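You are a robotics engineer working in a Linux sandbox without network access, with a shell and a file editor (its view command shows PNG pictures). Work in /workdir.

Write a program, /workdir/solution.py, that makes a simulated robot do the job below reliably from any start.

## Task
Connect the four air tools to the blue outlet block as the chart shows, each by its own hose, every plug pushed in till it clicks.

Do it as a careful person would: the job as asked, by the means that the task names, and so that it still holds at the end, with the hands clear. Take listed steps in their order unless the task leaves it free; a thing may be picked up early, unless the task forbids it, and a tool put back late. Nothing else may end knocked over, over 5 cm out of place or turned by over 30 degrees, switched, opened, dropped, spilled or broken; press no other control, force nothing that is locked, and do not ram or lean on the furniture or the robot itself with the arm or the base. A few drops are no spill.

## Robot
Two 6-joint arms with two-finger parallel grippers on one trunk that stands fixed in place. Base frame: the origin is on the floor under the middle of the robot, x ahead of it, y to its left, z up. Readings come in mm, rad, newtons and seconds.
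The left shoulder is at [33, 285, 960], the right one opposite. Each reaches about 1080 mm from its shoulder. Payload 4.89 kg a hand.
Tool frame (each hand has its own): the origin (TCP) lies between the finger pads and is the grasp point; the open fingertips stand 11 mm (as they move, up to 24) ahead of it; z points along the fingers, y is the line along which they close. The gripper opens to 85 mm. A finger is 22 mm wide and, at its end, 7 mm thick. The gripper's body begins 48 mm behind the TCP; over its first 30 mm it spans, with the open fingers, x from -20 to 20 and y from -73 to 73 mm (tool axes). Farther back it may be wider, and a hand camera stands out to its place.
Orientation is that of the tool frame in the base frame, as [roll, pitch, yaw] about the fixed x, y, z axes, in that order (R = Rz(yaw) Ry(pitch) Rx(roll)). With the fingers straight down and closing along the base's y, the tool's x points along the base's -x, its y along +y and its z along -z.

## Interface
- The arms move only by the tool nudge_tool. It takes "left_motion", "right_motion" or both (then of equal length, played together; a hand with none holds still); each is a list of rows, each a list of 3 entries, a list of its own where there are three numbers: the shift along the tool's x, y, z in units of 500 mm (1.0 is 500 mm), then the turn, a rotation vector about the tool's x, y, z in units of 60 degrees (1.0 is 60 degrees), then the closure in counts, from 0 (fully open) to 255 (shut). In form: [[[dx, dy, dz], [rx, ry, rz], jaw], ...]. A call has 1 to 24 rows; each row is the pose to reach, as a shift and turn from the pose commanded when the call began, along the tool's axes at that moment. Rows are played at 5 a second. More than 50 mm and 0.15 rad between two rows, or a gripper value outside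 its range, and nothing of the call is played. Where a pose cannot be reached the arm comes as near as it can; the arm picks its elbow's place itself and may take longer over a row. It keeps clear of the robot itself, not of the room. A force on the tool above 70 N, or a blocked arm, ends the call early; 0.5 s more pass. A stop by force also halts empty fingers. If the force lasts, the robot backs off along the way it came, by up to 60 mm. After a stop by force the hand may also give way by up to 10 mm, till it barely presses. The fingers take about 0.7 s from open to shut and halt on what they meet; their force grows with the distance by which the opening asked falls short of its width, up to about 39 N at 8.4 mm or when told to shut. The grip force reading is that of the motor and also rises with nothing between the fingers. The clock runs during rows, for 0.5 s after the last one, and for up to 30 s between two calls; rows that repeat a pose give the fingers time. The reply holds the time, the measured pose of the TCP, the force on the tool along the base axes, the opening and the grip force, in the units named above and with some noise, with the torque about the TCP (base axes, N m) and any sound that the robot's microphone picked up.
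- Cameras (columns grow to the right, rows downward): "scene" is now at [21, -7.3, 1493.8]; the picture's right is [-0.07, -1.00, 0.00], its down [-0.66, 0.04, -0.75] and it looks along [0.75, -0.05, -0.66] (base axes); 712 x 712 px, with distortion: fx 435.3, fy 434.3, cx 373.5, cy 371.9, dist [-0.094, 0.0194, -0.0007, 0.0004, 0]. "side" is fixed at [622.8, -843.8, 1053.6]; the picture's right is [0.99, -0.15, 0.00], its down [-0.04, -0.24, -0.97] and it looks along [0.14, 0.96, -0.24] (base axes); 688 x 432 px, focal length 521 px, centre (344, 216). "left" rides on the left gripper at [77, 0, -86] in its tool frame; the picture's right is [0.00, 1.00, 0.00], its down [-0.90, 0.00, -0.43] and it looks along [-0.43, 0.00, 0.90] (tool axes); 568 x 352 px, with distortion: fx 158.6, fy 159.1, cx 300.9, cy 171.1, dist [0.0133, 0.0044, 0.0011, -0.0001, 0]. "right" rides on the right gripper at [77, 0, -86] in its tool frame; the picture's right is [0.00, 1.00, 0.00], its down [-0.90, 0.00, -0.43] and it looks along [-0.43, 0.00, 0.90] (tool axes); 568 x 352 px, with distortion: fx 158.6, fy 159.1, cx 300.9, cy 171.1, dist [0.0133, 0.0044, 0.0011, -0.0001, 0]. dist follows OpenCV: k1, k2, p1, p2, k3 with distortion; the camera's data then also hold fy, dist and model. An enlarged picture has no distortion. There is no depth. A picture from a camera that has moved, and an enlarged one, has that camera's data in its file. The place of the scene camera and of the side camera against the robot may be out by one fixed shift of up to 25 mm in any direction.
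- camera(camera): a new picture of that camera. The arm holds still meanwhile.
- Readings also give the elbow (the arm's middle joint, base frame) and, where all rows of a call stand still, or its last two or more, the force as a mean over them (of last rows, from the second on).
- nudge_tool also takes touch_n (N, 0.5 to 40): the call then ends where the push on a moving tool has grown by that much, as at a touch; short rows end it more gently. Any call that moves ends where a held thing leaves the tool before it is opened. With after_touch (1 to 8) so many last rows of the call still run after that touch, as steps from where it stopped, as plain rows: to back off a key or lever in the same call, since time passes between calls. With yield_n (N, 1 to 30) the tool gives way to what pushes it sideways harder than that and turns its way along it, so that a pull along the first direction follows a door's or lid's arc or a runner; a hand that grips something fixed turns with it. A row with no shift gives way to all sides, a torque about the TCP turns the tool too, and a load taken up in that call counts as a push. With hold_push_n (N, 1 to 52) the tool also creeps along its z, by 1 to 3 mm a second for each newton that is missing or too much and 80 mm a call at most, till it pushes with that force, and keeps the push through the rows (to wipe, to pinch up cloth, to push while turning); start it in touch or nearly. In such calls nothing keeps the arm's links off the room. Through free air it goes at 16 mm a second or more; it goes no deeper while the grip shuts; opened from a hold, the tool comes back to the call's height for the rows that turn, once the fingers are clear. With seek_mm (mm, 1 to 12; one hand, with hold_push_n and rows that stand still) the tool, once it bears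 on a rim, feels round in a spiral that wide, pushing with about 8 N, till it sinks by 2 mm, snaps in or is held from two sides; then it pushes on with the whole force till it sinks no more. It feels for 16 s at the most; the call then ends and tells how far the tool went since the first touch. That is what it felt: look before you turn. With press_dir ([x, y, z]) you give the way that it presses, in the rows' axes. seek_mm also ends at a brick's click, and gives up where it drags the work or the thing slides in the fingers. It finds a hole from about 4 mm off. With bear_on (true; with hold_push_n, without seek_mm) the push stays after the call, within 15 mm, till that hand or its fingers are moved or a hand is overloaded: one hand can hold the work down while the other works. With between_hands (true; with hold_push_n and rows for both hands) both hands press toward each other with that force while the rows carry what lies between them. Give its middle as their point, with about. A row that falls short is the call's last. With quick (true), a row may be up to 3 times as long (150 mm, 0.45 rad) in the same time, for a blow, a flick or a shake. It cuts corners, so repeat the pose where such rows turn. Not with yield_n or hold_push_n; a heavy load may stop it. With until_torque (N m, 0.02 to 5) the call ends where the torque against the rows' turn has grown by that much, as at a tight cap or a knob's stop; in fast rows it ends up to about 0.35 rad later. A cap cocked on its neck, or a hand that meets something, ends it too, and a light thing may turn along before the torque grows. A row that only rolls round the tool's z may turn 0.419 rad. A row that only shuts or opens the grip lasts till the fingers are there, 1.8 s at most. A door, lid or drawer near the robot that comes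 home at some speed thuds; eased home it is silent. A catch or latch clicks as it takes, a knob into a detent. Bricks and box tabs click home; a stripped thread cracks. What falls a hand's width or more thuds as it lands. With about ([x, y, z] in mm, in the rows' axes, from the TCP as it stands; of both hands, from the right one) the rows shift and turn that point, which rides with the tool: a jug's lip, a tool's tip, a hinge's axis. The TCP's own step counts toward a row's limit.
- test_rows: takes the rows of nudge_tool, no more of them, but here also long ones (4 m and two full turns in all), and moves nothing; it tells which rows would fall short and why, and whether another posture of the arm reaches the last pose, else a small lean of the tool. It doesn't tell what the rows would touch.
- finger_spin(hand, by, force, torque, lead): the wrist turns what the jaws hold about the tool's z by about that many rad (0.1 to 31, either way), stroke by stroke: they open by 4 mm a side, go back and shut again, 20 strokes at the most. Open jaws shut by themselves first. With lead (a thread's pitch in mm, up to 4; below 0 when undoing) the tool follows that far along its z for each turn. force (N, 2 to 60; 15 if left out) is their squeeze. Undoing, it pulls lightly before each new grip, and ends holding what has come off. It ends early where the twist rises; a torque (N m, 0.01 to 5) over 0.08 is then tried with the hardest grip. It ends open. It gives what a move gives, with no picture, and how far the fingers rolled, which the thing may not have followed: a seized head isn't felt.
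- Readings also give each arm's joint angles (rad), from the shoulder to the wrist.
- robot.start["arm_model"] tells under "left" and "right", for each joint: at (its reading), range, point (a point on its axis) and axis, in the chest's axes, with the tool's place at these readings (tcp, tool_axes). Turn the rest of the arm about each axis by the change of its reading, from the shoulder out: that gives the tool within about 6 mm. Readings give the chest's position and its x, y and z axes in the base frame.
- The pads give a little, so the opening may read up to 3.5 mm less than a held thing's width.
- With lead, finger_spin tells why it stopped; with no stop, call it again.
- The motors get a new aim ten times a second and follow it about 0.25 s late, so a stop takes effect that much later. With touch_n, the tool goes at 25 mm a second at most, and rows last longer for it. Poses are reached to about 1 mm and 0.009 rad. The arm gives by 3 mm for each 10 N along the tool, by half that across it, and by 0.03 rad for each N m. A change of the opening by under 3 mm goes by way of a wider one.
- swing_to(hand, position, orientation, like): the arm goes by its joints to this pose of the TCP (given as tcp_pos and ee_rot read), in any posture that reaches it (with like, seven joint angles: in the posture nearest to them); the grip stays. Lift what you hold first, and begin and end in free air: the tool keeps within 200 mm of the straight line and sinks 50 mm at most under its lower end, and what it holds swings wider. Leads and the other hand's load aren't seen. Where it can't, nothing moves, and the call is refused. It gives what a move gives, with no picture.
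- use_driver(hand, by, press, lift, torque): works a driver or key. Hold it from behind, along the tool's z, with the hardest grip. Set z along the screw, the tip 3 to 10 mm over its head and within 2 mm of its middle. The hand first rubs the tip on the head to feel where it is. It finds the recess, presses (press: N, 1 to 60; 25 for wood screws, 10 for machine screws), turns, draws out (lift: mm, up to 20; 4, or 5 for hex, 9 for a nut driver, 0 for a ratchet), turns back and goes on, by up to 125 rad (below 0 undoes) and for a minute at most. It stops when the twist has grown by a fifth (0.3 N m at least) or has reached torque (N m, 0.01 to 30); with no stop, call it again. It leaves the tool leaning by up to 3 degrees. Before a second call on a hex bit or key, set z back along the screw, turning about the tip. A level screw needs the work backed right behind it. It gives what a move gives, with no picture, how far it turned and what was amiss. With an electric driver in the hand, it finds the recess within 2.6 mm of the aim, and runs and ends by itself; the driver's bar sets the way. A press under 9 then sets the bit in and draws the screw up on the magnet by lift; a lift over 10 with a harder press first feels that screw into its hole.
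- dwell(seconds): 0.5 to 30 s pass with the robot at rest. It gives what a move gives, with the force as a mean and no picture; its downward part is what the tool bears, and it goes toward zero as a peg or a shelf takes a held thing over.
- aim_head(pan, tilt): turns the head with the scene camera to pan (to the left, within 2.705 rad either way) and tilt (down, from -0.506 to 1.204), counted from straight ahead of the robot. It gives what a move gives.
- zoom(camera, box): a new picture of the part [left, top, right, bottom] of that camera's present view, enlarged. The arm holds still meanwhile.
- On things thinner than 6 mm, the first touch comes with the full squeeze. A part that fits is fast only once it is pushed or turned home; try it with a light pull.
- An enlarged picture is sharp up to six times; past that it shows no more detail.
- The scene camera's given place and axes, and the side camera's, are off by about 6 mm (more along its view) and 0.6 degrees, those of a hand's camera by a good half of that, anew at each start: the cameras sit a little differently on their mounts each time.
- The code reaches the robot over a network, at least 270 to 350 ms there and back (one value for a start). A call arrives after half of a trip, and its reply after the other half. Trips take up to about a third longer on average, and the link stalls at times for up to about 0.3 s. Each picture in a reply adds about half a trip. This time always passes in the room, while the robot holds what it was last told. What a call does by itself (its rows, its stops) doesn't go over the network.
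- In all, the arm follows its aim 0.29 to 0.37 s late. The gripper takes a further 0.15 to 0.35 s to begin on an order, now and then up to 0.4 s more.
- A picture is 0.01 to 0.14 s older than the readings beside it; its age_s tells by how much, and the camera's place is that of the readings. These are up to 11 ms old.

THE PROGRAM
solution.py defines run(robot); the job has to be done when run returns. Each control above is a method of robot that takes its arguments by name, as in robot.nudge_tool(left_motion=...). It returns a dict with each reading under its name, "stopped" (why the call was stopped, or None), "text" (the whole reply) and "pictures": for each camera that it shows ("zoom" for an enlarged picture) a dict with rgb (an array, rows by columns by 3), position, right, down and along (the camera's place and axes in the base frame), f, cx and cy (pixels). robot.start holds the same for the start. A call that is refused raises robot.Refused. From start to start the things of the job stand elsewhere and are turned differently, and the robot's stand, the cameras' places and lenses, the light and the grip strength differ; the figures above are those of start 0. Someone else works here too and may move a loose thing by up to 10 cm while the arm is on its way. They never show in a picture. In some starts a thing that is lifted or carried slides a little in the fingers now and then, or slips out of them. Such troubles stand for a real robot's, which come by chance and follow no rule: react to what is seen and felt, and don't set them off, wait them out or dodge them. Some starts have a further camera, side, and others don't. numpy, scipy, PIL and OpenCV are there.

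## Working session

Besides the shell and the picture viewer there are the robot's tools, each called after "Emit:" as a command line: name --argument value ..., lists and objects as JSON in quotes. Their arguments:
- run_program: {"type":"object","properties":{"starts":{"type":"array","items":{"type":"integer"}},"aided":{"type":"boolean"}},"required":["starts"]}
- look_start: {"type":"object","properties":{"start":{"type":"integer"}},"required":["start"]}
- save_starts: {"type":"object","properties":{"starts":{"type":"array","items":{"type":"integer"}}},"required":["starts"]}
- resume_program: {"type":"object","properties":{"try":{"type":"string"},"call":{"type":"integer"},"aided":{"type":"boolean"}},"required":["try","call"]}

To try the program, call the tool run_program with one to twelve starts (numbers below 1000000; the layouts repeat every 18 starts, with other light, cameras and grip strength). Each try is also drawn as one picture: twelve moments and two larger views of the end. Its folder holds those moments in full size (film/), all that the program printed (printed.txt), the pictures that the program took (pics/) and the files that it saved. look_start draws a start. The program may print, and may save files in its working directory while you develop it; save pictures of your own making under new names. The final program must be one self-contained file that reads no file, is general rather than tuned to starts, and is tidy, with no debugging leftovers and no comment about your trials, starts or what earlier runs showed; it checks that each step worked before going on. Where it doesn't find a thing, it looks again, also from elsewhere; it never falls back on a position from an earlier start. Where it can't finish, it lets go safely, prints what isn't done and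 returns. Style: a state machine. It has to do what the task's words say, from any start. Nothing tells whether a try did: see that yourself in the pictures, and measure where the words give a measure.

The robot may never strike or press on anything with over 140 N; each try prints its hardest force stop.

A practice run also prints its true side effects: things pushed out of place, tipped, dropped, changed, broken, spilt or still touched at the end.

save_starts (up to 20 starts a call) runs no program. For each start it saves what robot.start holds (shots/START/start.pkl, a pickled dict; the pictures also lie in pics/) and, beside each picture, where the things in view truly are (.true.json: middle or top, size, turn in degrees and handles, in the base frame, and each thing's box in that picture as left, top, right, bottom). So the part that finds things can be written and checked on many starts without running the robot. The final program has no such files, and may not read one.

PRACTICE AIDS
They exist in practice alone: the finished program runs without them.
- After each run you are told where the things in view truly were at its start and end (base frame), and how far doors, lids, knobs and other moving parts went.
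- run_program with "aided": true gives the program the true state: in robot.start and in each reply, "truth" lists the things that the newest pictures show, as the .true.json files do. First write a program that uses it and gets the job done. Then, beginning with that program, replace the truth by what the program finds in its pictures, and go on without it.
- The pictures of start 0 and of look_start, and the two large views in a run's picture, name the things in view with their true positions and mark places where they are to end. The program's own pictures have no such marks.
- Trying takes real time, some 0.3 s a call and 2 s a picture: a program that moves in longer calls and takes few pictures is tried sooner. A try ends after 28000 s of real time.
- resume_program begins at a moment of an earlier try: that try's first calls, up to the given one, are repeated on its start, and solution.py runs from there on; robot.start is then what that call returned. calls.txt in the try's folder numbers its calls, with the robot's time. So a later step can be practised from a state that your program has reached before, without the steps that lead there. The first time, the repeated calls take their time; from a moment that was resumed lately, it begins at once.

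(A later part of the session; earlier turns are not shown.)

```bash
cd /workdir; sed -n 261,480p src/55_plan.py; cat src/60_body.py
```

```text
        cover = np.vstack([rigid, self.limp(task.hose, range(20))])
        cover = cKDTree(cover[cover[:, 2] > task.hold.plug_at(grip).centre[2] + 4, :2])
        for _ in range(6):
            nose = task.hold.plug_at(way[-1]).points()[4:] + 7 * heading
            back = way[-1].shifted(-8 * heading)
            if cover.query(nose[:, :2])[0].min() > 9 or clearance(back, 2 * PLUG_RADIUS, rigid) < 2:
                break
            way.append(back)
        lifted = way[-1].backed(max(z - grip.tcp[2], 10.0))
        ahead = max(self.row.local(task.hold.plug_at(lifted).centre)[0] + 50, 0.0) * self.row.axes[0]
        return [*(pose.shifted(1.5 * UP) for pose in way[1:]), lifted, lifted.shifted(-ahead).at_height(z)]

    # Making room -------------------------------------------------------------------------

    def freedom(self, hose, places):
        """How good these places are for a hose's first plug to lie at."""
        limp = self.limp(hose, range(len(hose.line) - 25))
        to_limp, to_rigid = (cKDTree(things[:, :2]).query(places[:, :2])[0] for things in (limp, self.rigid(hose)))
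        return (1.5 * np.minimum(to_limp, 35) + 0.7 * np.minimum(to_rigid, 60) - np.maximum(self.row.local(places)[:, 0] + 20, 0)
                + np.interp(self.row.inset(places), [-500, 40, 70, 100], [-1300, 40, 70, 80]))

    def tether(self, hose, index, points):
        """How much hose is to spare when its point of this number is at these points and its far plug stays."""
        far = max(len(hose.line) - 6, 0)
        return 0.92 * TRACE_STEP * (far - index) - np.linalg.norm(points - hose.line[far], axis=-1)

    def kink(self, hose, index, points):
        """How sharply a hose must bend between its far plug and its point of this number, taken to these points unturned."""
        far = len(hose.line) - 4
        chords, length = (points - hose.line[far])[..., :2], TRACE_STEP * (far - index)
        ways = unit(np.array([hose.line[index - 1] - hose.line[index + 1], -hose.plugs[1].axis])[:, :2])
        return (np.arccos(unit(chords) @ ways.T).sum(-1) + 4 - 4 * np.linalg.norm(chords, axis=-1) / length) / length

    def laying_path(self, task, start):
        """The poses that lay a task's plug, carried at this pose, at a free place nearby where it can be gripped well."""
        row, hose, hold = self.row, task.hose, task.hold
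        seated, held = hose.seats[1] is not None, hold.plug_at(start).centre
        places = row.point(*corners(np.arange(-170, -29, 10), np.arange(-380, 381, 10)), PLUG_RADIUS)
        ways = unit((places - (hose.line[-20:][0] if seated else hose.line[-1])) * [1, 1, 0])
        spare = self.tether(hose, 0, places)
        merit = (self.freedom(hose, places) - 0.2 * np.linalg.norm((places - held)[:, :2], axis=1)
                 - 0.1 * np.abs(spare) - 1000 * (seated & (spare < 0)))
        rigid, limp, spots = self.rigid(hose), self.limp(hose, range(len(hose.line) - 25)), []
        for index in np.argsort(-merit):
            plug = Plug(places[index], math.atan2(ways[index, 1], ways[index, 0]))
            spot = hold.pose_for(plug.centre, plug.yaw)
            if (len(spots) < 60 and abs(spot.yaw - start.yaw) < math.pi and self.reaches(hold.hand, spot)
                    and clearance(spot, PLUG_GAP + 4, rigid) > 1):
                spots.append(spot)
                if self.plug_task(hose, plug, rigid, limp, (True,)):
                    break
        else:
            spot = spots[0] if spots else task.grip
        return [spot.at_height(start.tcp[2]), spot]

    def hose_grips(self, hose):
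        """Where the fingers get at a hose, from its first plug on: the number along its line, and the task's grip."""
        rigid, coupler, index = self.rigid(hose), self.coupler_for(hose), 4
        while index < len(hose.line) - (12 if hose.seats[1] is not None else 5):
            way = unit(hose.line[index - 1] - hose.line[index + 1])
            point = hose.line[index] - UP * np.clip(hose.line[index, 2] - self.row.bench - HOSE_RADIUS, 0, 3)
            limp = self.limp(hose, range(index - 6, index + 7))
            hands = sorted(SIDE, key=lambda hand: -SIDE[hand] * point[1])
            for hand, turn in itertools.product(hands, (0.0, math.pi)):
                hold = Hold.deepest(hand, HOSE_RADIUS)
                grip = hold.pose_for(point, math.atan2(way[1], way[0]) + turn)
                if (abs(way[2]) < 0.75 and self.row.inset(point) > 5 and self.reaches(hand, grip.backed(30))
                        and clearance(grip, HOSE_GAP, limp) > 1.5 and clearance(grip, HOSE_GAP, rigid) > 2):
                    yield index, Task(hose, coupler, hold, grip, HOSE_GAP)
                    index += 1 + index // 4
                    break
            index += 1
        if hose.seats[1] is None and (task := self.taking_task(hose.from_end(1))):
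            yield len(hose.line) - 1, replace(task, hose=hose, coupler=coupler, firm=False)

    def drawings(self, index, task, eagerness):
        """Some good ways to draw a hose, gripped at this number, low over the bench to free its plug: (merit, task).

        Each mm that the plug moves adds eagerness to the merit.
        """
        row, hose, grip = self.row, task.hose, task.grip
        shifts = corners(*[np.arange(-210, 211, 15)] * 2, (0,)).T
        hangs = row.inset(hose.line[0]) < 0
        lines = hose.line[:3, :2] + shifts[:, None, :2] if hangs else dragged(hose.line[:index + 1], shifts)
        places = np.column_stack([lines[:, 0], np.full(len(lines), row.bench + PLUG_RADIUS)])
        lengths, moved = np.linalg.norm(shifts, axis=1), np.linalg.norm((places - hose.line[0])[:, :2], axis=1)
        pushed = unit(shifts) @ unit(hose.line[index - 2] - hose.line[index])
        others = self.limp(hose, range(len(hose.line)))
        swept = grip.tcp[:2] + shifts[:, None, :2] * np.linspace(0, 1, 16)[:, None]
        met = cKDTree(others[others[:, 2] > row.bench + 16, :2]).query(swept)[0] < 16
        hooked = np.maximum(*(self.hooking(hose, at, self.others(hose)) for at in (places, hose.line[index])))
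        merit = (self.freedom(hose, places) + eagerness * moved - 80 * hooked - 0.2 * lengths - 0.05 * TRACE_STEP * min(index, 30)
                 - 0.5 * np.where(met.any(1), lengths * (1 - met.argmax(1) / 16), 0.0))
        useful = ((moved > 28) & ((pushed < 0.1) | (index < 10))
                  & (row.inset(grip.tcp + shifts) > 50)
                  & (row.local(grip.tcp + shifts)[:, 0] < max(row.local(grip.tcp)[0], -20) + 1))
        if hose.seats[1] is None:
            merit -= np.maximum(55 - row.inset(hose.line[-1] + shifts), 0)
        else:
            points = hose.line[index], hose.line[index] + shifts
            (spare_now, spare), (kink_now, kink) = ([measure(hose, index, at) for at in points] for measure in (self.tether, self.kink))
            merit -= (1.0 if hangs else 0.2) * np.maximum(spare - spare_now, 0)
            useful &= (spare > 0) & (kink < max(kink_now, SHARPEST_KINK))
        rigid, limp = within(self.rigid(hose), grip.tcp, 350), self.limp(hose, range(max(index, 20)))
        for k in np.flatnonzero(useful)[np.argsort(-merit[useful])[:10]]:
            crest = others[cKDTree(swept[k]).query(others[:, :2])[0] < 18, 2].max(initial=row.bench + 10)
            path = [grip.shifted(part * shifts[k]).at_height(max(crest + 8 + TIP_AHEAD, grip.tcp[2] + 5))
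                    for part in np.linspace(0, 1, 6)]
            spot = path[-1].at_height(row.bench + TIP_AHEAD)
            if (self.reaches(task.hold.hand, path[-1].backed(20)) and clearance(spot, WIDE_GAP, rigid) > 1
                    and all(clearance(pose, task.gap, rigid) > 1 for pose in path)):
                way = lines[k, 0] - lines[k, 2]
                after = self.plug_task(hose, Plug(places[k], math.atan2(way[1], way[0])), self.rigid(hose), limp)
                yield (merit[k] + (40 + 25 * after.firm if after and hooked[k] < TRAPPED else 0),
                       replace(task, path=[path[0], path[-1], spot]))

    def drawing_task(self, hose, effort):
        """A task that draws a hose till its first plug lies free, or None.  The grip and stroke vary with the effort so far."""
        choices = [max(self.drawings(index, task, 0.3 * (effort // 2 % 4)), key=lambda choice: choice[0], default=None)
                   for index, task in self.hose_grips(hose)]
        choices = sorted(filter(None, choices), key=lambda choice: -choice[0])[:3]
        return choices[effort // 5 % len(choices)][1] if choices else None

    def freeing_task(self, hose, effort):
        """By turns, a task that takes a hose's covered first plug all the same, and one that draws it free; or None."""
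        shoving = None if self.trapped(hose) else self.shoving_task(hose)
        return shoving if shoving and effort % 2 == 0 else self.drawing_task(hose, effort) or shoving

    # The order of the work ---------------------------------------------------------------

    def foreseen(self, hose):
        """Roughly how a hose will lie once its first plug is connected."""
        row, coupler, far = self.row, self.coupler_for(hose), hose.plugs[1]
        near = row.point(-SHOULDER_AHEAD, row.offsets[coupler], COUPLER_HEIGHT)
        if hose.seats[1] is None:
            slack = TAUT_CHORD - math.dist(far.centre[:2], row.point(-60, row.offsets[coupler], 0)[:2])
            outward = unit((hose.line[-1] - hose.line[-20:][0]) * [1, 1, 0])
            far = replace(far, centre=far.centre + min(slack, 0.42 * slack) * outward)
        bulges, t = np.arange(0, 400, 10)[:, None, None] * row.axes[0], np.linspace(0, 1, 60)[:, None]
        bends = near - bulges, (near if hose.seats[1] is None else far.centre) - bulges
        lines = (1 - t) ** 3 * near + 3 * (1 - t) * t * ((1 - t) * bends[0] + t * bends[1]) + t ** 3 * far.centre
        line = lines[np.abs(np.linalg.norm(np.diff(lines, axis=1), axis=2).sum(1) - HOSE_LENGTH - 30).argmin()]
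        far = replace(far, yaw=math.atan2(*(line[-1] - line[-2])[1::-1]))
        return Hose(hose.colour, line, [Plug(near, row.yaw), far], [coupler, hose.seats[1]])

    def hindrance(self, hose, other):
        """How much trouble another hose makes when a hose's first plug is to be connected."""
        apart = np.linalg.norm((other.line - hose.line[0])[:, :2], axis=1).min()
        return np.interp(apart, [10, 50], [1.0, 0.0]) + self.hooking(hose, hose.line[0], [other])

    def upset(self, hose, other):
        """How risky it is to lift a hose's first plug with regard to another hose that may lie on top of it."""
        apart, nearest = cKDTree(hose.line[:, :2]).query(other.line[:, :2])
        loose = [plug.centre for plug, seat in zip(other.plugs, other.seats) if seat is None]
        if not loose or not np.any((apart < 7) & (other.line[:, 2] > hose.line[nearest, 2] + 2)):
            return 0.0
        return len(loose) * np.interp(self.row.inset(np.array(loose)).min(), [45, 110], [0.9, 0.1])

    def outlook(self, ends):
        """For each of these loose ends, the least trouble that the rest of the job makes if it is connected first."""
        @functools.cache
        def lying(coupler, done):
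            """The hose that belongs to this coupler, that end first, once those of its couplers are done."""
            hose = ends[coupler]
            if not done:
                return hose
            if coupler not in done:
                return self.foreseen(hose.from_end(1)).from_end(1)
            return self.foreseen(lying(coupler, done - {coupler}))

        @functools.cache
        def own_trouble(coupler, done):
            hose, inset = lying(coupler, done), self.row.inset(lying(coupler, done | {coupler}).line).min()
            trouble = np.interp(inset, [-10, 30], [0.4, 0.0])
            if done:
                task = self.plug_task(hose, settled(hose.plugs[0], self.row.bench), self.solid, self.solid[:0])
                trouble += 0.6 if task is None else 0.3 * (not task.firm)
            return trouble

        @functools.cache
        def pair_trouble(coupler, done, other, other_done):
            pair = lying(coupler, done), lying(other, other_done)
            return self.hindrance(*pair) + (0.0 if done or other_done else self.upset(*pair))

        @functools.cache
        def trouble(coupler, done):
            def of(k):
                return done.intersection(self.connections[ends[k].colour])

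            rest = [k for k in loose if k not in done and k != coupler]
            others = {ends[k].colour: k for k in ends if ends[k].colour != ends[coupler].colour}.values()
            waiting = [self.row.inset(lying(k, of(k)).line[0]) for k in rest]
            return (own_trouble(coupler, of(coupler)) + np.interp(waiting, [10, 25, 50], [2.0, 0.3, 0.0]).sum()
                    + sum(pair_trouble(coupler, of(coupler), k, of(k)) for k in others)
                    + 0.95 * min((trouble(k, done | {coupler}) for k in rest), default=0.0))

        loose = [k for k in ends if ends[k].seats[0] is None]
        return {k: trouble(k, frozenset()) for k in loose}

    def next_task(self, clicked, efforts, failures):
        """The best task, or None.  Each coupler's plug has had so many tasks, and so many failures where it lies now."""
        ends = {self.coupler_for(hose): hose for whole in self.hoses for hose in (whole, whole.from_end(1))}
        tasks = {k: self.taking_task(hose) for k, hose in ends.items() if k not in clicked}
        for task in tasks.values():
            if task and task.in_mouth:
                return task
        ready = {k: task for k, task in tasks.items() if task and failures[k] < 2 and not self.trapped(ends[k])}
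        costs = {k: cost + 0.4 * max(efforts[k] - 2, 0) + (0.2 * (not ready[k].firm) if k in ready else 0.6)
                 for k, cost in self.outlook(ends).items()}
        for k in sorted(costs, key=costs.get):
            if task := ready.get(k) or self.freeing_task(ends[k], efforts[k]) or tasks[k]:
                return task
        return None


# ---------------------------------------------------------------------------------------
# Arms and cameras
# ---------------------------------------------------------------------------------------

class Body:
    """The robot's arms and cameras, driven by poses in the base frame."""

    def __init__(self, robot):
        self.robot = robot
        self.reading = start = robot.start
        self.sounds = ""
        self.wide = {name: View.of(picture) for name, picture in start["pictures"].items()}
        self.mount = {name: np.zeros(6) for name in self.wide}
        self.gap_asked = dict.fromkeys(SIDE, FULL_GAP)
        self.aim = {hand: Pose(np.zeros(3)) for hand in SIDE}
        self.aim_axes, self.lens, self.shoulders = {}, {}, {}
        for hand in SIDE:
            self.take_over(hand)
            tcp, axes = self.measured(hand)
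            self.lens[hand] = (axes @ (self.wide[hand].origin - tcp), self.wide[hand].axes @ axes.T)
            self.shoulders[hand] = (np.array(start["chest position"])
                                    + np.array(start["arm_model"][hand]["point"][0]) @ start["chest axes"])

    def call(self, name, **arguments):
        reply = getattr(self.robot, name)(**arguments)
        if "left_tcp_pos" in reply:
            self.reading = reply
        self.sounds += str(reply.get("heard") or "")
        return reply

    def measured(self, hand):
        """The TCP and the tool's axes (rows) as last read."""
        axes = Rotation.from_euler("xyz", self.reading[hand + "_ee_rot"]).as_matrix().T
        return np.array(self.reading[hand + "_tcp_pos"], float), axes

    def pose(self, hand):
        tcp, axes = self.measured(hand)
        yaw = wrap(math.atan2(axes[1, 1], axes[1, 0]) - math.pi / 2, self.aim[hand].yaw)
        return Pose(tcp, yaw, math.asin(axes[2] @ heading_vector(yaw)), math.asin(axes[1, 2]))

    def take_over(self, hand):
        """Count further moves from where the hand is measured to be."""
        self.aim[hand], self.aim_axes[hand] = self.pose(hand), self.measured(hand)[1]

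    def force(self, hand):
        return np.array(self.reading.get(hand + "_mean force", self.reading[hand + "_force"]), float)

    def gap(self, hand):
        return float(self.reading[hand + "_finger_gap"])

    def move(self, paths, step=45.0, wait=0, rest=0, gaps=None, **options):
        """Wait some rows, move the hands through lists of poses, rest some rows.  False if they end short."""
        self.gap_asked.update(gaps or {})
        plans = {}
        for hand, path in paths.items():
            last = self.aim[hand]
            plans[hand] = [last] * wait
            for goal in path:
                angle = math.dist(goal.angles, last.angles)
                count = max(1, math.ceil(max(math.dist(goal.tcp, last.tcp) / step, angle / 0.13)))
                plans[hand] += [last.toward(goal, (k + 1) / count) for k in range(count)]
                last = goal
        total = max(map(len, plans.values())) + rest
        for first in range(0, total, 24):
            motions = {}
            for hand, plan in plans.items():
                poses = [plan[min(k, len(plan) - 1)] for k in range(first, min(total, first + 24))]
                motions[hand + "_motion"] = [self.row_for(hand, pose) for pose in poses]
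                self.aim[hand], self.aim_axes[hand] = poses[-1], poses[-1].axes
            if self.call("nudge_tool", **motions, **options)["stopped"] or any(map(self.astray, paths)):
                for hand in paths:
                    self.take_over(hand)
                return False
        return True

    def astray(self, hand):
        """Whether a hand is far from where it was sent."""
        tcp, axes = self.measured(hand)
        return math.dist(tcp, self.aim[hand].tcp) > 30 or np.abs(axes - self.aim_axes[hand]).max() > 0.2

    def row_for(self, hand, pose):
        axes = self.aim_axes[hand]
        shift = axes @ (pose.tcp - self.aim[hand].tcp) / 500
        turn = Rotation.from_matrix(axes @ pose.axes.T).as_rotvec() / math.radians(60)
        closure = np.interp(self.gap_asked[hand], [0, 13.3, 27, 35, FULL_GAP], [255, 215, 175, 150, 0])
        return [shift.tolist(), turn.tolist(), round(closure)]

    def settle(self, hand, goal):
        """Go to a pose nearby, taking out what earlier moves have left undone.  True if there."""
        for _ in range(3):
            tcp, axes = self.measured(hand)
            if math.dist(tcp, goal.tcp) < 1.2 and np.abs(axes - goal.axes).max() < 0.02:
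                break
            self.take_over(hand)
            self.move({hand: [goal]}, step=6.0, rest=1)
        return math.dist(self.measured(hand)[0], goal.tcp) < 2.5

    def push_along(self, hand, way, tare):
        """How hard the hand pushes along a way; below 0 if it pulls."""
        return (tare - self.force(hand)) @ way

    def ease(self, hand, way, tare, limit):
        """Draw the hand back along a way, by a few small steps at most, till its push is under limit.  True if it is."""
        for _ in range(5):
            excess = self.push_along(hand, way, tare) - limit
            if excess < 0:
                return True
            self.move({hand: [self.aim[hand].shifted(-way * (excess + 1.8) / STIFFNESS)]}, step=1.5, rest=2)
        return self.push_along(hand, way, tare) < limit

    def camera_pose(self, hand, eye, yaw, tilt):
        """The pose that has the hand's camera at this point."""
        pose = Pose(eye, yaw, tilt)
        return pose.shifted(-self.lens[hand][0] @ pose.axes)

    def look(self, camera):
        self.wide[camera] = View.of(self.call("camera", camera=camera)["pictures"][camera])
        return self.wide[camera].remounted(self.mount[camera])

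    def zoom(self, camera, box):
        """An enlarged picture of at least this box, as far as the camera's field goes."""
        size = self.wide[camera].size
        box = np.clip(np.reshape(box, (2, 2)), 0, size)
        half = size * np.clip(((box[1] - box[0]) / size).max(), 1 / 6, 0.98) / 2
        middle = np.clip(box.mean(0), half, size - half)
        reply = self.call("zoom", camera=camera, box=[round(v) for v in (*(middle - half), *(middle + half))])
        return View.of(reply["pictures"]["zoom"]).remounted(self.mount[camera])

    def zoom_on(self, camera, points):
        """An enlarged picture that holds these points."""
        view = self.wide[camera]
        if camera in SIDE:
            (tcp, axes), (offset, lens_axes) = self.measured(camera), self.lens[camera]
            view = replace(view, origin=tcp + offset @ axes, axes=lens_axes @ axes)
        pixels = view.remounted(self.mount[camera]).project(np.reshape(points, (-1, 3)))
        return self.zoom(camera, [pixels.min(0), pixels.max(0)])

    def zoom_round(self, camera, point, reach):
        return self.zoom_on(camera, point + corners(*[(-reach, reach)] * 2, (0,)).T)
```

```bash
cd /workdir; cat src/70_job.py
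```

```text
# ---------------------------------------------------------------------------------------
# The job
# ---------------------------------------------------------------------------------------

class Job:
    """The state machine.  Each state is a method that returns the next state, or None at the end."""

    MOST_TASKS = 45

    # Where a camera looks at the couplers from: how far to its side it aims, the hand's yaw and tilt,
    # the camera's distance and rise (degrees), and half the width that it takes in.
    CALIBRATION_VIEWS = [(130, 0, 35, 270, 38, 150), (170, 45, 20, 200, 50, 90),
                         (170, 0, 0, 180, 60, 110), (170, -45, 20, 200, 50, 90)]
    # Where a camera looks at the bench from, and at what hangs before it: a place in the row's frame, and the hand's tilt.
    SURVEY_VIEWS = [(-150, 195, 300, 0), (-330, 300, 260, 25)]
    FRONT_VIEWS = [(-420, 300, 130, 25), (-420, 100, 130, 25)]
    # How these places change when a look is repeated.
    OTHER_PLACES = [(0, 0, 0), (-30, 45, 30), (20, -20, 70), (-60, 10, 110)]

    def __init__(self, robot):
        self.body = Body(robot)
        self.row = self.connections = self.planner = None
        self.task = self.target = self.tare = None
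        self.calibrated, self.views = False, []
        self.clicked, self.seat_gaps = set(), {}
        self.looks, self.efforts, self.failures = Counter(), Counter(), Counter()

    def run(self):
        state = self.find_row
        while state:
            try:
                state = state()
            except self.body.robot.Refused as refusal:
                print("Refused:", refusal)
                state = None if state == self.finish else self.finish

    def again(self, state, most):
        """The same state once more, or the end if it has had that many looks."""
        self.looks[state.__name__] += 1
        return state if self.looks[state.__name__] < most else self.finish

    # Finding things ----------------------------------------------------------------------

    def find_row(self):
        """Find the outlet block with the head's camera, and from it the row of couplers."""
        body, look = self.body, self.looks["find_row"]
        body.move({hand: [self.parked(hand)] for hand in SIDE})
        if look:
            body.call("aim_head", pan=[0.0, 0.3, -0.3][look % 3], tilt=[0.72, 0.55, 0.9][look // 3])
        for box in block_candidates(body.look("scene")):
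            view = body.zoom("scene", box + [-8, -14, 8, 8])
            self.row = row_from_outlets(view)
            if self.row:
                return self.read_chart
        return self.again(self.find_row, 9)

    def read_chart(self):
        """Read the chart and the labels: with the head's camera, and failing that with the hands'."""
        body, row, look = self.body, self.row, self.looks["read_chart"]
        if look >= 2 and not self.calibrated:
            return self.calibrate
        labels = {}
        for group in (TOOLS[:2], OUTLETS, TOOLS[2:]):
            left = row.offsets[group]
            camera = self.viewpoint(look, row.point(-90, left.mean(), 230), 15)
            view = body.zoom_on(camera, row.point(*corners((0, 80), (left.max() + 50, left.min() - 50), (30, 80))))
            labels.update(dict.fromkeys(group, view))
        camera = self.viewpoint(look, row.point(-220, 120 * (-1) ** look, 260), 50)
        half = 330 + 60 * (look % 2)
        chart = body.zoom_on(camera, row.point(*corners((120, 300), (-half, half), (30, 260))))
        self.connections = read_connections(chart.upright(), labels, row)
        if self.connections is None:
            return self.again(self.read_chart, 6)
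        print("Couplers for each hose, counted from the left:", self.connections)
        return self.survey if self.calibrated else self.calibrate

    def viewpoint(self, look, eye, tilt):
        """The head's camera for the first two looks; after that a hand's, brought to this eye point."""
        if look < 2:
            return "scene"
        hand = "left" if eye[1] > 0 else "right"
        self.travel(hand, self.body.camera_pose(hand, eye + 20 * (look - 2) * UP, self.row.yaw, math.radians(tilt)))
        return hand

    def calibrate(self):
        """Fit the row and the hand cameras' mounts to the holes, seen from several sides."""
        body, row = self.body, self.row
        change = self.OTHER_PLACES[self.looks["calibrate"]]
        for left, yaw, tilt, distance, rise, half in self.CALIBRATION_VIEWS:
            poses = {}
            for hand, side in SIDE.items():
                heading = row.yaw + side * math.radians(yaw)
                eye = (row.point(change[0], side * (left + abs(change[1])), COUPLER_HEIGHT)
                       - distance * heading_vector(heading, -math.radians(rise)))
                poses[hand] = [body.camera_pose(hand, eye, heading, math.radians(tilt))]
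            body.move(poses, rest=2)
            for hand, side in SIDE.items():
                box = corners((-15, 15), (side * left - half, side * left + half), (25, 60))
                self.views.append((hand, body.zoom_on(hand, row.point(*box))))
        sightings = match_holes(row, self.views)
        for tolerance in (3.0, 0.8, 0.8):
            if min(sum(sighting[0] == hand for sighting in sightings) for hand in SIDE) < 7:
                return self.again(self.calibrate, 3)
            fitted, mounts, errors = adjust(row, sightings)
            sightings = list(itertools.compress(sightings, errors < tolerance))
        self.row, self.calibrated = fitted, True
        body.mount.update(mounts)
        return self.survey if self.connections else self.read_chart

    def survey(self):
        """Look at all the hoses from four places; when looking again, from other places and before the bench too."""
        row = self.row
        sights = self.sights(self.SURVEY_VIEWS, (-240, 20), (0,))
        front = self.sights(self.FRONT_VIEWS, (-310, -200), (-250, 20)) if self.looks["survey"] else []
        hoses = [find_hose(sights, front, row, colour, couplers) for colour, couplers in self.connections.items()]
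        self.planner = Planner(row, self.body.shoulders, self.connections, [hose for hose in hoses if hose])
        return self.choose

    def sights(self, views, ahead_span, height_span):
        """What each hand's camera sees of its side of the bench, within these spans, from these places."""
        body, row, sights = self.body, self.row, []
        for *place, tilt in views:
            ahead, left, height = np.add(place, self.OTHER_PLACES[self.looks["survey"] % len(self.OTHER_PLACES)])
            body.move({hand: [body.camera_pose(hand, row.point(ahead, side * max(left, 135), height), row.yaw, math.radians(tilt))]
                       for hand, side in SIDE.items()}, rest=1, gaps=dict.fromkeys(SIDE, FULL_GAP))
            for hand, side in SIDE.items():
                sights.append(Sight(body.zoom_on(hand, row.point(*corners(ahead_span, (-side * 50, side * 470), height_span)))))
        return sights

    def choose(self):
        """Pick the next task.  Where a hose wasn't seen whole, look from elsewhere first."""
        if sum(hose.whole for hose in self.planner.hoses) < len(self.connections) and self.looks["survey"] == 0:
            return self.again(self.survey, 5)
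        self.clicked = self.still_seated()
        if len(self.clicked) == len(COUPLER_OFFSETS) or sum(self.efforts.values()) == self.MOST_TASKS:
            return self.finish
        self.task = self.planner.next_task(self.clicked, self.efforts, self.failures)
        if self.task is None:
            return self.again(self.survey, 5)
        self.looks["survey"] = 0
        self.efforts[self.task.coupler] += 1
        return self.approach

    def still_seated(self):
        """The couplers whose clicked plugs are seen as deep in them as when first seen."""
        gaps = {seat: -SHOULDER_AHEAD - self.row.local(plug.centre)[0]
                for hose in self.planner.hoses for seat, plug in zip(hose.seats, hose.plugs)}
        return {k for k in self.clicked.intersection(gaps) if gaps[k] < self.seat_gaps.setdefault(k, min(gaps[k], 1.8)) + 1.2}

    # Handling a plug ---------------------------------------------------------------------

    def approach(self):
        """Hover over the plug or hose, and see that it still lies there."""
        body, task, row = self.body, self.task, self.row
        hand, colour = task.hold.hand, task.hose.colour
        if not self.travel(hand, task.grip.backed(55), task.gap):
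            return self.fail("the hand met something on its way")
        self.target = expected = task.hold.plug_at(task.grip)
        sight = Sight(body.zoom_round(hand, expected.centre, 42))
        if not task.on_plug:
            across = expected.centre + np.outer(np.arange(-3, 4), task.grip.axes[1])
            there = sight.view.sample(sight.share[colour], across).max() > 0.5
            return self.take if there else self.fail("it isn't where it was")
        known = task.hose.plugs[0]
        plug = fit_plug([sight], colour, known if task.hanging else expected, [3.0, 2.5, 0.5, 0.12, 0.02], min(row.bench, known.centre[2] - 20) if task.hanging else row.bench)
        if plug.quality < min(0.3, 0.6 * known.quality) or math.dist(plug.centre, expected.centre) > (12 if task.hanging else 6):
            return self.fail("the plug isn't where it was")
        if not task.in_mouth and not task.hanging:
            self.target = replace(expected, centre=np.r_[plug.centre[:2], expected.centre[2]], yaw=plug.yaw)
            task.grip = task.hold.pose_for(self.target.centre, plug.yaw, expected.pitch, task.grip.lean)
        return self.take

    def take(self):
        """Go down till the fingertips feel the bench or what lies on it, and close them."""
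        body, task = self.body, self.task
        hand, grip, along = task.hold.hand, task.grip, task.grip.axes[2]
        self.tare = body.force(hand)
        body.take_over(hand)
        body.move({hand: [grip.backed(30), grip.backed(-2.5)]}, step=5.0, touch_n=8.0)
        body.take_over(hand)
        short = ((grip.tcp - body.aim[hand].tcp) @ along + max(body.push_along(hand, along, self.tare), 0.0) / STIFFNESS
                 - (task.gap / 2 - PLUG_RADIUS) * abs(math.tan(grip.lean)))
        if short > (8.0 if task.on_plug else 2.5):
            return self.fail("the fingers landed on something")
        body.move({hand: [grip.backed(short + 0.5 * (short > 3))]}, rest=1)
        body.move({hand: [body.aim[hand]]}, rest=2, gaps={hand: 0.0})
        if not self.holding():
            return self.fail("the fingers didn't close on it alone")
        tcp, axes = body.measured(hand)
        task.hold = replace(task.hold, place=axes @ (self.target.centre + 0.7 * UP - tcp) * [1, 0, 1])
        if task.path or task.in_mouth:
            return self.push if task.in_mouth else self.lay_down
        deep = TIP_AHEAD - task.hold.place[2] > 2.5 or self.efforts[task.coupler] > 2
        return self.carry if task.firm and deep else self.set_aside

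    def holding(self):
        low, high = (11.0, 17.5) if self.task.on_plug else (1.5, 7.5)
        return low < self.body.gap(self.task.hold.hand) < high

    def set_aside(self):
        """Lift a plug that is only lightly held, to lay it where it can be gripped well."""
        task = self.task
        way = self.planner.way_out(task, self.body.aim[task.hold.hand], self.above_hole().tcp[2])
        task.path = [*way, *self.planner.laying_path(task, way[-1])]
        return self.lay_down

    def before_hole(self, distance):
        """The pose that has the held plug's nose this far in front of its hole."""
        centre = self.row.holes[self.task.coupler] - (NOSE_AHEAD + distance) * self.row.axes[0]
        return self.task.hold.pose_for(centre + 0.3 * UP, self.row.yaw)

    def above_hole(self):
        return self.before_hole(STAND_OFF + 4).shifted((CARRY_HEIGHT - COUPLER_HEIGHT) * UP)

    def carry(self):
        """Lift the plug and bring it in front of its coupler."""
        body, task = self.body, self.task
        above, goal = self.above_hole(), self.before_hole(STAND_OFF)
        grip = body.aim[task.hold.hand]
        way_out = self.planner.way_out(task, grip, above.tcp[2])
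        arrived = self.haul([*way_out, above, above.toward(goal, 0.7), goal])
        if not self.holding():
            return self.fail("the plug slipped out")
        if arrived:
            return self.line_up
        self.note_setback("it is caught on something", 2)
        body.move({task.hold.hand: [way_out[-1], way_out[-2]]}, step=20.0)
        self.set_down(grip)
        return self.withdraw

    def haul(self, path):
        """Take what the hand holds along a path; with a hose that is fast at its far end, only till it pulls.  True if there."""
        body, task = self.body, self.task
        if task.hose.seats[1] is None and task.on_plug and not task.path:
            return body.move({task.hold.hand: path}, step=20.0, rest=2)
        body.move({task.hold.hand: [body.aim[task.hold.hand].backed(3)]})
        return body.move({task.hold.hand: path}, step=20.0, rest=2, touch_n=SNAG_PULL)

    def line_up(self):
        """See how the plug sits in the fingers, and set its nose before the hole."""
        body, task = self.body, self.task
        hand = task.hold.hand
        pose = body.pose(hand)
        expected = task.hold.plug_at(pose)
        sight = Sight(body.zoom_round(hand, expected.centre, 32), dim=0.1)
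        plug = fit_plug([sight], task.hose.colour, expected, [2.0, 0.7, 0.3, 0.02, 0.02], self.row.bench)
        if not plug.seen or math.dist(plug.centre, expected.centre) > 5:
            return self.put_back("the plug has shifted in the fingers")
        task.hold = replace(task.hold, place=pose.axes @ ((plug.centre + expected.centre) / 2 - pose.tcp))
        self.tare = body.force(hand)
        return self.push if body.settle(hand, self.before_hole(5)) else self.put_back("the coupler is out of reach")

    def depth(self):
        """How far the nose is in its hole, if the plug hasn't slid in the fingers."""
        return (self.body.measured(self.task.hold.hand)[0] - self.before_hole(0).tcp) @ self.row.axes[0]

    def advance(self, distance, line):
        """Push on by one step along the line through this point, giving way a little sideways.  Returns the push."""
        body, hand, way = self.body, self.task.hold.hand, self.row.axes[0]
        give = 0.25 * (body.force(hand) - self.tare) + 0.6 * (line - body.measured(hand)[0])
        give = np.clip(give - (give @ way) * way, -2.0, 2.0)
        body.move({hand: [body.aim[hand].shifted(distance * way + give)]}, step=3.0, rest=2)
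        return body.push_along(hand, way, self.tare)

    def push(self):
        """Push the plug in till it snaps and meets its stop; if it bears on the rim instead, feel for the hole."""
        body, task = self.body, self.task
        hand, line, body.sounds = task.hold.hand, self.before_hole(0).tcp, ""
        latched = task.in_mouth and task.coupler in self.seat_gaps
        entered, sought, last = task.in_mouth, False, 16.0
        push = self.advance(max(-self.depth(), 2.0), line)
        for _ in range(18):
            if not self.holding():
                return self.fail("the plug slipped out")
            if "snap" in body.sounds:
                last = min(last, self.depth() + 2.5)
            if push > (17.0 if "snap" in body.sounds else 26.0) or self.depth() > last:
                break
            entered = entered or (self.depth() > 3.5 and push < 14)
            if push > 11 and self.depth() < 2 and not entered:
                if sought:
                    break
                body.move({hand: [body.aim[hand]]}, rest=2, hold_push_n=10.0, seek_mm=6.0,
                          press_dir=(body.aim_axes[hand] @ self.row.axes[0]).tolist())
                body.take_over(hand)
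                sought, line = True, body.aim[hand].tcp
            push = self.advance(2.2, line)
        if latched:
            self.seat_gaps[task.coupler] += 0.2
        if latched or "snap" in body.sounds:
            return self.try_pull
        if not entered or (task.in_mouth and self.efforts[task.coupler] % 2 == 0):
            return self.put_back("the plug doesn't go in")
        body.ease(hand, self.row.axes[0], self.tare, 5.0)
        return self.fail("the plug didn't snap in")

    def try_pull(self):
        """Pull lightly on the plug; if it stays in, let it go."""
        body, hand, way = self.body, self.task.hold.hand, self.row.axes[0]
        body.ease(hand, way, self.tare, 5.0)
        held = body.ease(hand, way, self.tare, -1.8)
        if not held or "pop" in body.sounds:
            return self.fail("the plug doesn't hold") if self.depth() > 3 else self.put_back("the plug came out again")
        self.clicked.add(self.task.coupler)
        print(f"The {self.task.hose.colour} hose has clicked into coupler {self.task.coupler}.")
        return self.withdraw

    def put_back(self, why):
        """Draw the held plug back from the coupler, to lay it down and take it afresh."""
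        body, task = self.body, self.task
        self.note_setback(why)
        body.move({task.hold.hand: [self.before_hole(STAND_OFF + 4)]}, step=6.0)
        above = self.above_hole()
        task.path = [above, *self.planner.laying_path(task, above)]
        return self.lay_down

    def lay_down(self):
        """Carry what the hand holds along the task's path, and set it on the bench."""
        body, task = self.body, self.task
        hand, (*way, spot) = task.hold.hand, task.path
        start = body.aim[hand]
        self.failures[task.coupler] = 0
        if not self.haul(way):
            stop = body.aim[hand]
            spot = stop.shifted(10 * unit(start.tcp - stop.tcp)).at_height(spot.tcp[2])
        self.set_down(spot)
        return self.withdraw

    def set_down(self, spot):
        self.body.move({self.task.hold.hand: [spot]}, step=5.0, touch_n=6.0)

    def note_setback(self, why, weight=1):
        print(f"The {self.task.hose.colour} hose: {why}.")
        self.failures[self.task.coupler] += weight

    def fail(self, why):
        self.note_setback(why)
        return self.withdraw

    def withdraw(self):
        """Let go and lift the hand clear.  If the hose clings to a finger, give way to it till it drops off."""
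        body, hand = self.body, self.task.hold.hand
        self.let_go()
        for _ in range(0 if self.task.on_plug or self.tare is None else 4):
            pull = body.force(hand) - self.tare
            if np.linalg.norm(pull) < CLINGING_PULL:
                break
            body.move({hand: [body.aim[hand].shifted(25 * unit(pull * [1, 1, 0]))]}, rest=3, gaps={hand: FULL_GAP})
        return self.survey

    def finish(self):
        """Take the hands away, and say what is left undone."""
        if self.task:
            self.let_go()
        self.body.move({hand: [self.parked(hand)] for hand in SIDE}, gaps=dict.fromkeys(SIDE, FULL_GAP))
        if self.planner is None:
            print("Nothing is connected: the couplers or the chart could not be made out.")
        for colour, couplers in (self.connections or {}).items():
            missing = sorted(set(couplers) - self.clicked)
            print(f"The {colour} hose " + (f"is NOT in couplers {missing}." if missing else "is connected."))

    # Moves that several states share -----------------------------------------------------

    def parked(self, hand):
        return Pose(self.body.shoulders[hand] + [500.0, 40.0 * SIDE[hand], 130.0])

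    def travel(self, hand, goal, gap=FULL_GAP):
        """Bring an empty hand to a pose from above, while the other one makes room."""
        other = next(name for name in SIDE if name != hand)
        above = goal.at_height(max(goal.tcp[2], self.row.bench + TRAVEL_HEIGHT))
        above = replace(above, tilt=min(goal.tilt, 0.5))
        return self.body.move({hand: [above, goal], other: [self.parked(other)]}, rest=1, gaps={hand: gap})

    def let_go(self):
        """Open the fingers, off a hose as far as there is room, and lift the hand."""
        body, task = self.body, self.task
        hand, lifted = task.hold.hand, body.aim[task.hold.hand].backed(30)
        shut = body.gap_asked[hand] == 0
        gap = max(task.gap, body.gap(hand) + 8) if task.on_plug else self.planner.widest_gap(task.hose, body.aim[hand])
        body.move({hand: [lifted, lifted.at_height(max(lifted.tcp[2], self.row.bench + TRAVEL_HEIGHT))]}, step=25.0,
                  wait=(5 if task.on_plug else 8) * shut, rest=2 * (not task.on_plug), gaps={hand: gap} if shut else None)


def run(robot):
    Job(robot).run()
```

```bash
cd /workdir/dev; cat kin.py log.py drop.py ed.py t12.py tl.py; diff ../old/src_018/55_plan.py ../src/55_plan.py | head -40
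```

```text
import numpy as np, pickle
from scipy.spatial.transform import Rotation as Rot
def tool_R(psi,t):
    n=np.array([np.cos(psi),np.sin(psi),0]); z=n*np.sin(t)-np.array([0,0,1.])*np.cos(t); y=np.array([-np.sin(psi),np.cos(psi),0])
    return np.column_stack([np.cross(y,z),y,z])
class Arm:
    def __init__(s,m,chest):
        s.at=np.array(m['at']); s.rng=np.array(m['range']); s.pt=np.array(m['point'])+chest; s.ax=np.array(m['axis']); s.tcp=np.array(m['tcp'])+chest; s.R=np.array(m['tool_axes']).T
    def fk(s,q):
        R=np.eye(3); t=np.zeros(3); P=[];A=[]
        for i in range(7):
            P.append(R@s.pt[i]+t); A.append(R@s.ax[i])
            Ri=Rot.from_rotvec(s.ax[i]*(q[i]-s.at[i])).as_matrix()
            t=R@(s.pt[i]-Ri@s.pt[i])+t; R=R@Ri
        return R@s.tcp+t,R@s.R,np.array(P),np.array(A)
    def ik(s,p,R,q0):
        q=q0.copy()
        for it in range(200):
            pp,RR,P,A=s.fk(q)
            e=np.r_[p-pp,300*Rot.from_matrix(R@RR.T).as_rotvec()]
            if np.linalg.norm(e)<.05: break
            J=np.vstack([np.cross(A,pp-P).T,300*A.T])
            dq=J.T@np.linalg.solve(J@J.T+100*np.eye(6),e)
            dq*=min(1,.2/np.abs(dq).max())
            q=np.clip(q+dq,s.rng[:,0],s.rng[:,1])
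        return q,np.linalg.norm(e)
if __name__=='__main__':
    d=pickle.load(open('shots/0/start.pkl','rb'))
    L=Arm(d['arm_model']['left'],np.array(d['chest position']))
    np.set_printoptions(precision=2,suppress=True,linewidth=200)
    for name,psi,z in (('insert',0,795),('pick out',np.pi/2,765),('pick in',-np.pi/2,765)):
      for t in (0,10,20,30,40):
        row=[]
        for y in (450,400,300,200,100,0,-100,-200):
            xm=0;q=L.at.copy()
            for x in range(700,1100,10):
                q2,e=L.ik(np.array([x,y,z]),tool_R(psi,np.radians(t)),q)
                if e>.5 or q2[3]<0.2: break
                q=q2;xm=x
            row.append(xm)
        print(name,t,row,q)


# ---- development logging ----
import pickle, dataclasses, builtins, time as _time
np.set_printoptions(precision=1, suppress=True, linewidth=200)
LOG=open('log.txt','w'); DUMP=[]
def log(*a): builtins.print(*a,file=LOG); LOG.flush()
def print(*a): log('>>',*a)
def plain(x):
    if dataclasses.is_dataclass(x): return {'__c':type(x).__name__,**{f.name:plain(getattr(x,f.name)) for f in dataclasses.fields(x)}}
    if isinstance(x,Sight): return plain(x.view)
    if isinstance(x,dict): return {k:plain(v) for k,v in x.items()}
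    if isinstance(x,(list,tuple)): return [plain(v) for v in x]
    return x
_call=Body.call; NCALL=[0]
def call(self,name,**a):
    r=_call(self,name,**a); NCALL[0]+=1
    if name=='nudge_tool':
        hs=[h for h in SIDE if h+'_motion' in a]
        o={k:v for k,v in a.items() if 'motion' not in k}
        far=max(hs,key=lambda h:math.dist(self.measured(h)[0],self.aim[h].tcp))
        if len(hs)==1 or r['stopped'] or r.get('heard') or math.dist(self.measured(far)[0],self.aim[far].tcp)>12 or any(map(self.astray,hs)):
            h=far; any(map(self.astray,hs)) and log('   ASTRAY',r['text'][:200].replace('\n',' ')); log('   c%d t%.0f'%(NCALL[0],r['time_s']),h[0],len(a[h+'_motion']),o or '',self.measured(h)[0],'e',self.measured(h)[0]-self.aim[h].tcp,'F',self.force(h),'gap',self.gap(h),(r['stopped'] or '')[:60],r.get('heard') or '', r['text'][:300].replace('\n',' ') if 'seek_mm' in a else '')
    return r
Body.call=call
_fit=fit_plug; JOB=[None]; STATE=['']
def fit_plug(sights,colour,guess,spread,floor):
    p=_fit(sights,colour,guess,spread,floor)
    if len(sights)==1:
        fr=np.array([heading_vector(guess.yaw), heading_vector(guess.yaw + math.pi / 2), UP])
        log('   fit',STATE[0],fr@(p.centre-guess.centre),'dyaw %.2f dpitch %.2f q %.2f'%(p.yaw-guess.yaw,p.pitch-guess.pitch,p.quality))
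        pass
    return p
_find=find_hose; LAST=[None]
def find_hose(sights,front,*a): LAST[0]=sights+front; return _find(sights,front,*a)
_sh=Planner.shoving_task
def shoving_task(self,h):
    t=_sh(self,h)
    if t: t.shove=1
    return t
Planner.shoving_task=shoving_task
def wrapstate(n):
    f=getattr(Job,n)
    def g(self):
        STATE[0]=n; log('--',n,'c%d t%.0f'%(NCALL[0],self.body.reading['time_s']))
        r=f(self)
        if n in('take','line_up'): log('   place',self.task.hold.place,'grip',self.body.reading[self.task.hold.hand+'_gripper_force'])
        if n=='set_aside': log('   >> aside to',self.row.local(self.task.path[-1].tcp))
        if n=='calibrate': log(self.row,self.body.mount)
        if n=='survey':
            DUMP.append(plain(dict(kind=n,views=LAST[0] if len(LAST[0])>4 and sum(bool(d.get('views')) for d in DUMP)<4 else None,row=self.row,hoses=self.planner.hoses,call=NCALL[0])))
            for h in self.planner.hoses: log('   ',h.colour,len(h.line),'' if h.whole else 'NOTWHOLE',h.seats,*['%s y%.0f p%.0f q%.2f'%(self.row.local(p.centre),math.degrees(wrap(p.yaw)),math.degrees(p.pitch),p.quality) for p in h.plugs])
        if n=='choose' and self.task and r==self.approach:
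            t=self.task; log('   TASK',t.hose.colour,t.coupler,t.hold.hand,'tilt %.0f lean %.0f'%(math.degrees(t.hold.tilt),math.degrees(t.grip.lean)),('firm' if t.firm else 'light') if t.on_plug else 'hose','place',t.hold.place,self.row.local(t.grip.tcp),'INMOUTH' if t.in_mouth else 'HANG' if t.hanging else 'SHOVE' if getattr(t,'shove',0) else '',('DRAW to %s'%self.row.local(t.path[-1].tcp)) if t.path else '')
            DUMP.append(plain(dict(kind='task',task=t)))
        return r
    g.__name__=n; setattr(Job,n,g)
for n in 'find_row read_chart calibrate survey choose approach take set_aside carry line_up push try_pull lay_down withdraw finish'.split(): wrapstate(n)
def run(robot):
    job=Job(robot); t0=_time.time()
    try: job.run()
    except Exception:
        import traceback; log(traceback.format_exc()); builtins.print(traceback.format_exc())
    finally:
        pickle.dump(DUMP,open('d.pkl','wb'))
        builtins.print('clicked',len(job.clicked),'tasks',sum(job.efforts.values()),'extra',{k:v-1 for k,v in job.efforts.items() if v>1},'real %.0f'%(_time.time()-t0))
Job.MOST_TASKS=24
# ---- stress test: some tethered plugs are let fall over the front edge ----
_carry=Job.carry; DROPPED=[]
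def carry(self):
    t,b,row=self.task,self.body,self.row; h=t.hold.hand
    n=len(self.clicked)
    if t.hose.seats[1] is not None and t.coupler not in DROPPED and ((not DROPPED and n>=3) or n==7):
        DROPPED.append(t.coupler); log('>> DROP',t.coupler)
        g=b.aim[h]; way=self.planner.way_out(t,g,row.bench+90); a=row.offsets[t.hose.seats[1]]; s=np.sign(row.local(g.tcp)[1]-a)
        mid=t.hold.pose_for(row.point(-290,a+s*240,70),s*2.0); end=t.hold.pose_for(row.point(-400,a+s*60,10),s*2.45)
        b.move({h:[*way,mid,end]},step=25.,rest=2)
        return self.withdraw
    return _carry(self)
Job.carry=carry; Job.MOST_TASKS=26
def sub(f,a,b):
    f='/workdir/'+f; s=open(f).read(); assert s.count(a)==1,(f,a,s.count(a)); open(f,'w').write(s.replace(a,b))
P='src/55_plan.py'; J='src/70_job.py'; H='src/10_head.py'; B='src/60_body.py'; HO='src/50_hoses.py'
from st import *
import sys,time,glob
S=states(sys.argv[1] if sys.argv[1].endswith('pkl') else 'states.pkl')
import re
for s in S:
    if not any(re.fullmatch(a,s['name']) for a in sys.argv[1:]): continue
    row=s['row']; P=Planner(row,SH,CON,s['hoses']); t0=time.time()
    cl={k for h in s['hoses'] for k in h.seats if k is not None}
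    t=P.next_task(cl,Counter(),Counter()); dt=time.time()-t0
    ends={P.coupler_for(h):h for w in P.hoses for h in (w,w.from_end(1))}
    o=P.outlook(ends); cs=[]
    for k in sorted(o):
        q=P.taking_task(ends[k]); cs.append('%s%d:%.1f%s'%(ends[k].colour[0],k,o[k],'X' if q is None else ('' if q.firm else 'L')+('/%.0f'%math.degrees(q.grip.lean) if q.grip.lean else '')))
    print(s['name'],' '.join(cs),'=>',t and (t.hose.colour[0],t.coupler,t.hold.hand[0],round(math.degrees(t.hold.tilt)),'plug' if t.on_plug else 'hose',row.local(t.grip.tcp).round().tolist()[:2],t.path and row.local(t.path[-1].tcp).round().tolist()[:2]),'%.1fs'%dt)
"""compact task list of a run from its log: tl.py 16.72[:from[:to]]"""
import re,sys
def parts(run):
    r,s=run.split('.'); return open(f'../runs/{int(r):03d}_start{s}/log.txt').read().split('-- survey')[1:]
if __name__=='__main__':
  for a in sys.argv[1:]:
    run,*r=a.split(':'); lo=int(r[0]) if r else 0; hi=int(r[1]) if len(r)>1 else 99
    for i,txt in enumerate(parts(run)):
        m=re.search(r'TASK (.*)',txt)
        if not m or not lo<=i<=hi: continue
        m=re.sub(r'tilt 0 |lean 0 |place \[.*?\] ','',m.group(1)); m=re.sub(r' +',' ',re.sub(r'\.\d?','',m)).replace('[ ','[').replace(' ]',']')
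        col,k=m.split()[:2]; h=re.search(r'    %s \d+ (.*)'%col,txt).group(1)
        seats=re.search(r'\[(\w+), (\w+)\]',h).groups(); T=any(s not in('None',k) for s in seats)
        pl=[re.sub(r' +',' ',re.sub(r'\.\d?','',p)).strip() for p,s in zip(re.findall(r'\[([-\d. ]+)\] y',h),seats) if s=='None']
        says=[re.sub(r'The \w+ hose:? ?|has |into coupler \d\.','',x) for x in re.findall(r'>> (.*)',txt) if 'connected' not in x and 'NOT' not in x and 'aside' not in x]
        ex=''
        for st in ('lay_down','carry','withdraw'):
            for blk in re.findall(r'-- %s.*\n((?:   c.*\n|>>.*\n)+)'%st,txt):
                for l in blk.split('\n'):
                    f=re.search(r'F \[(.*?)\]',l)
                    if f:
                        F=sum(float(v)**2 for v in f.group(1).split())**.5
                        if F>(4.5 if st!='withdraw' else 2.5) or 'pop' in l or 'thud' in l or ('stopped' in l and 'row' in l and st!='withdraw' and F>2.5): ex+=' %s:F%.0f%s'%(st[0],F,''.join(w for w in('pop','thud','stopped') if w in l))
        print(f'{run}:{i}','T' if T else '-',m,('plug '+'/'.join(pl)) if 'DRAW' in m else '','|',*says,ex)
38c38,41
<     """How a plug or hose sits in a hand: its place in the tool frame, and the tilt at which it is level."""
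---
>     """How a plug or hose sits in a hand: its place in the tool frame, and the tilt at which it is level.
> 
>     Its nose points the way that the hand faces if sense is 1, and the other way if it is -1.
>     """
42a46
>     sense: int = 1
53c57,58
<         pose = Pose(point, wrap(yaw, -0.25 * SIDE[self.hand]), self.tilt + pitch, lean)
---
>         yaw = wrap(yaw + math.acos(self.sense), -0.25 * SIDE[self.hand])
>         pose = Pose(point, yaw, self.tilt + self.sense * pitch, lean)
57c62
<         return Plug(pose.tcp + self.place @ pose.axes, pose.yaw, pose.tilt - self.tilt)
---
>         return Plug(pose.tcp + self.place @ pose.axes, pose.yaw + math.acos(self.sense), self.sense * (pose.tilt - self.tilt))
83a89,93
>     @property
>     def hanging(self):
>         """Whether the plug is caught where it hangs."""
>         return self.hold.sense < 0
> 
146,147c156
<         link = unit(np.cross(heading_vector(swing + math.pi / 2), along))
<         arm = wrist - math.copysign(WRIST_LINK, link @ outward) * link
---
>         arm = wrist - WRIST_LINK * unit(np.cross(along, heading_vector(swing + math.pi / 2)))
182a192,194
>     def trapped(self, hose):
>         return self.hooking(hose, hose.line[0], self.others(hose)) >= TRAPPED
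> 
216a229,230
>         if plug.seen and self.row.local(plug.centre)[0] < -BENCH_FRONT - 12:
>             return self.catching_task(hose)
220a235,250
>     def catching_task(self, hose):
>         """The task that takes a hose's first plug where it hangs before the bench, from the robot's side."""
>         plug = hose.plugs[0]
```

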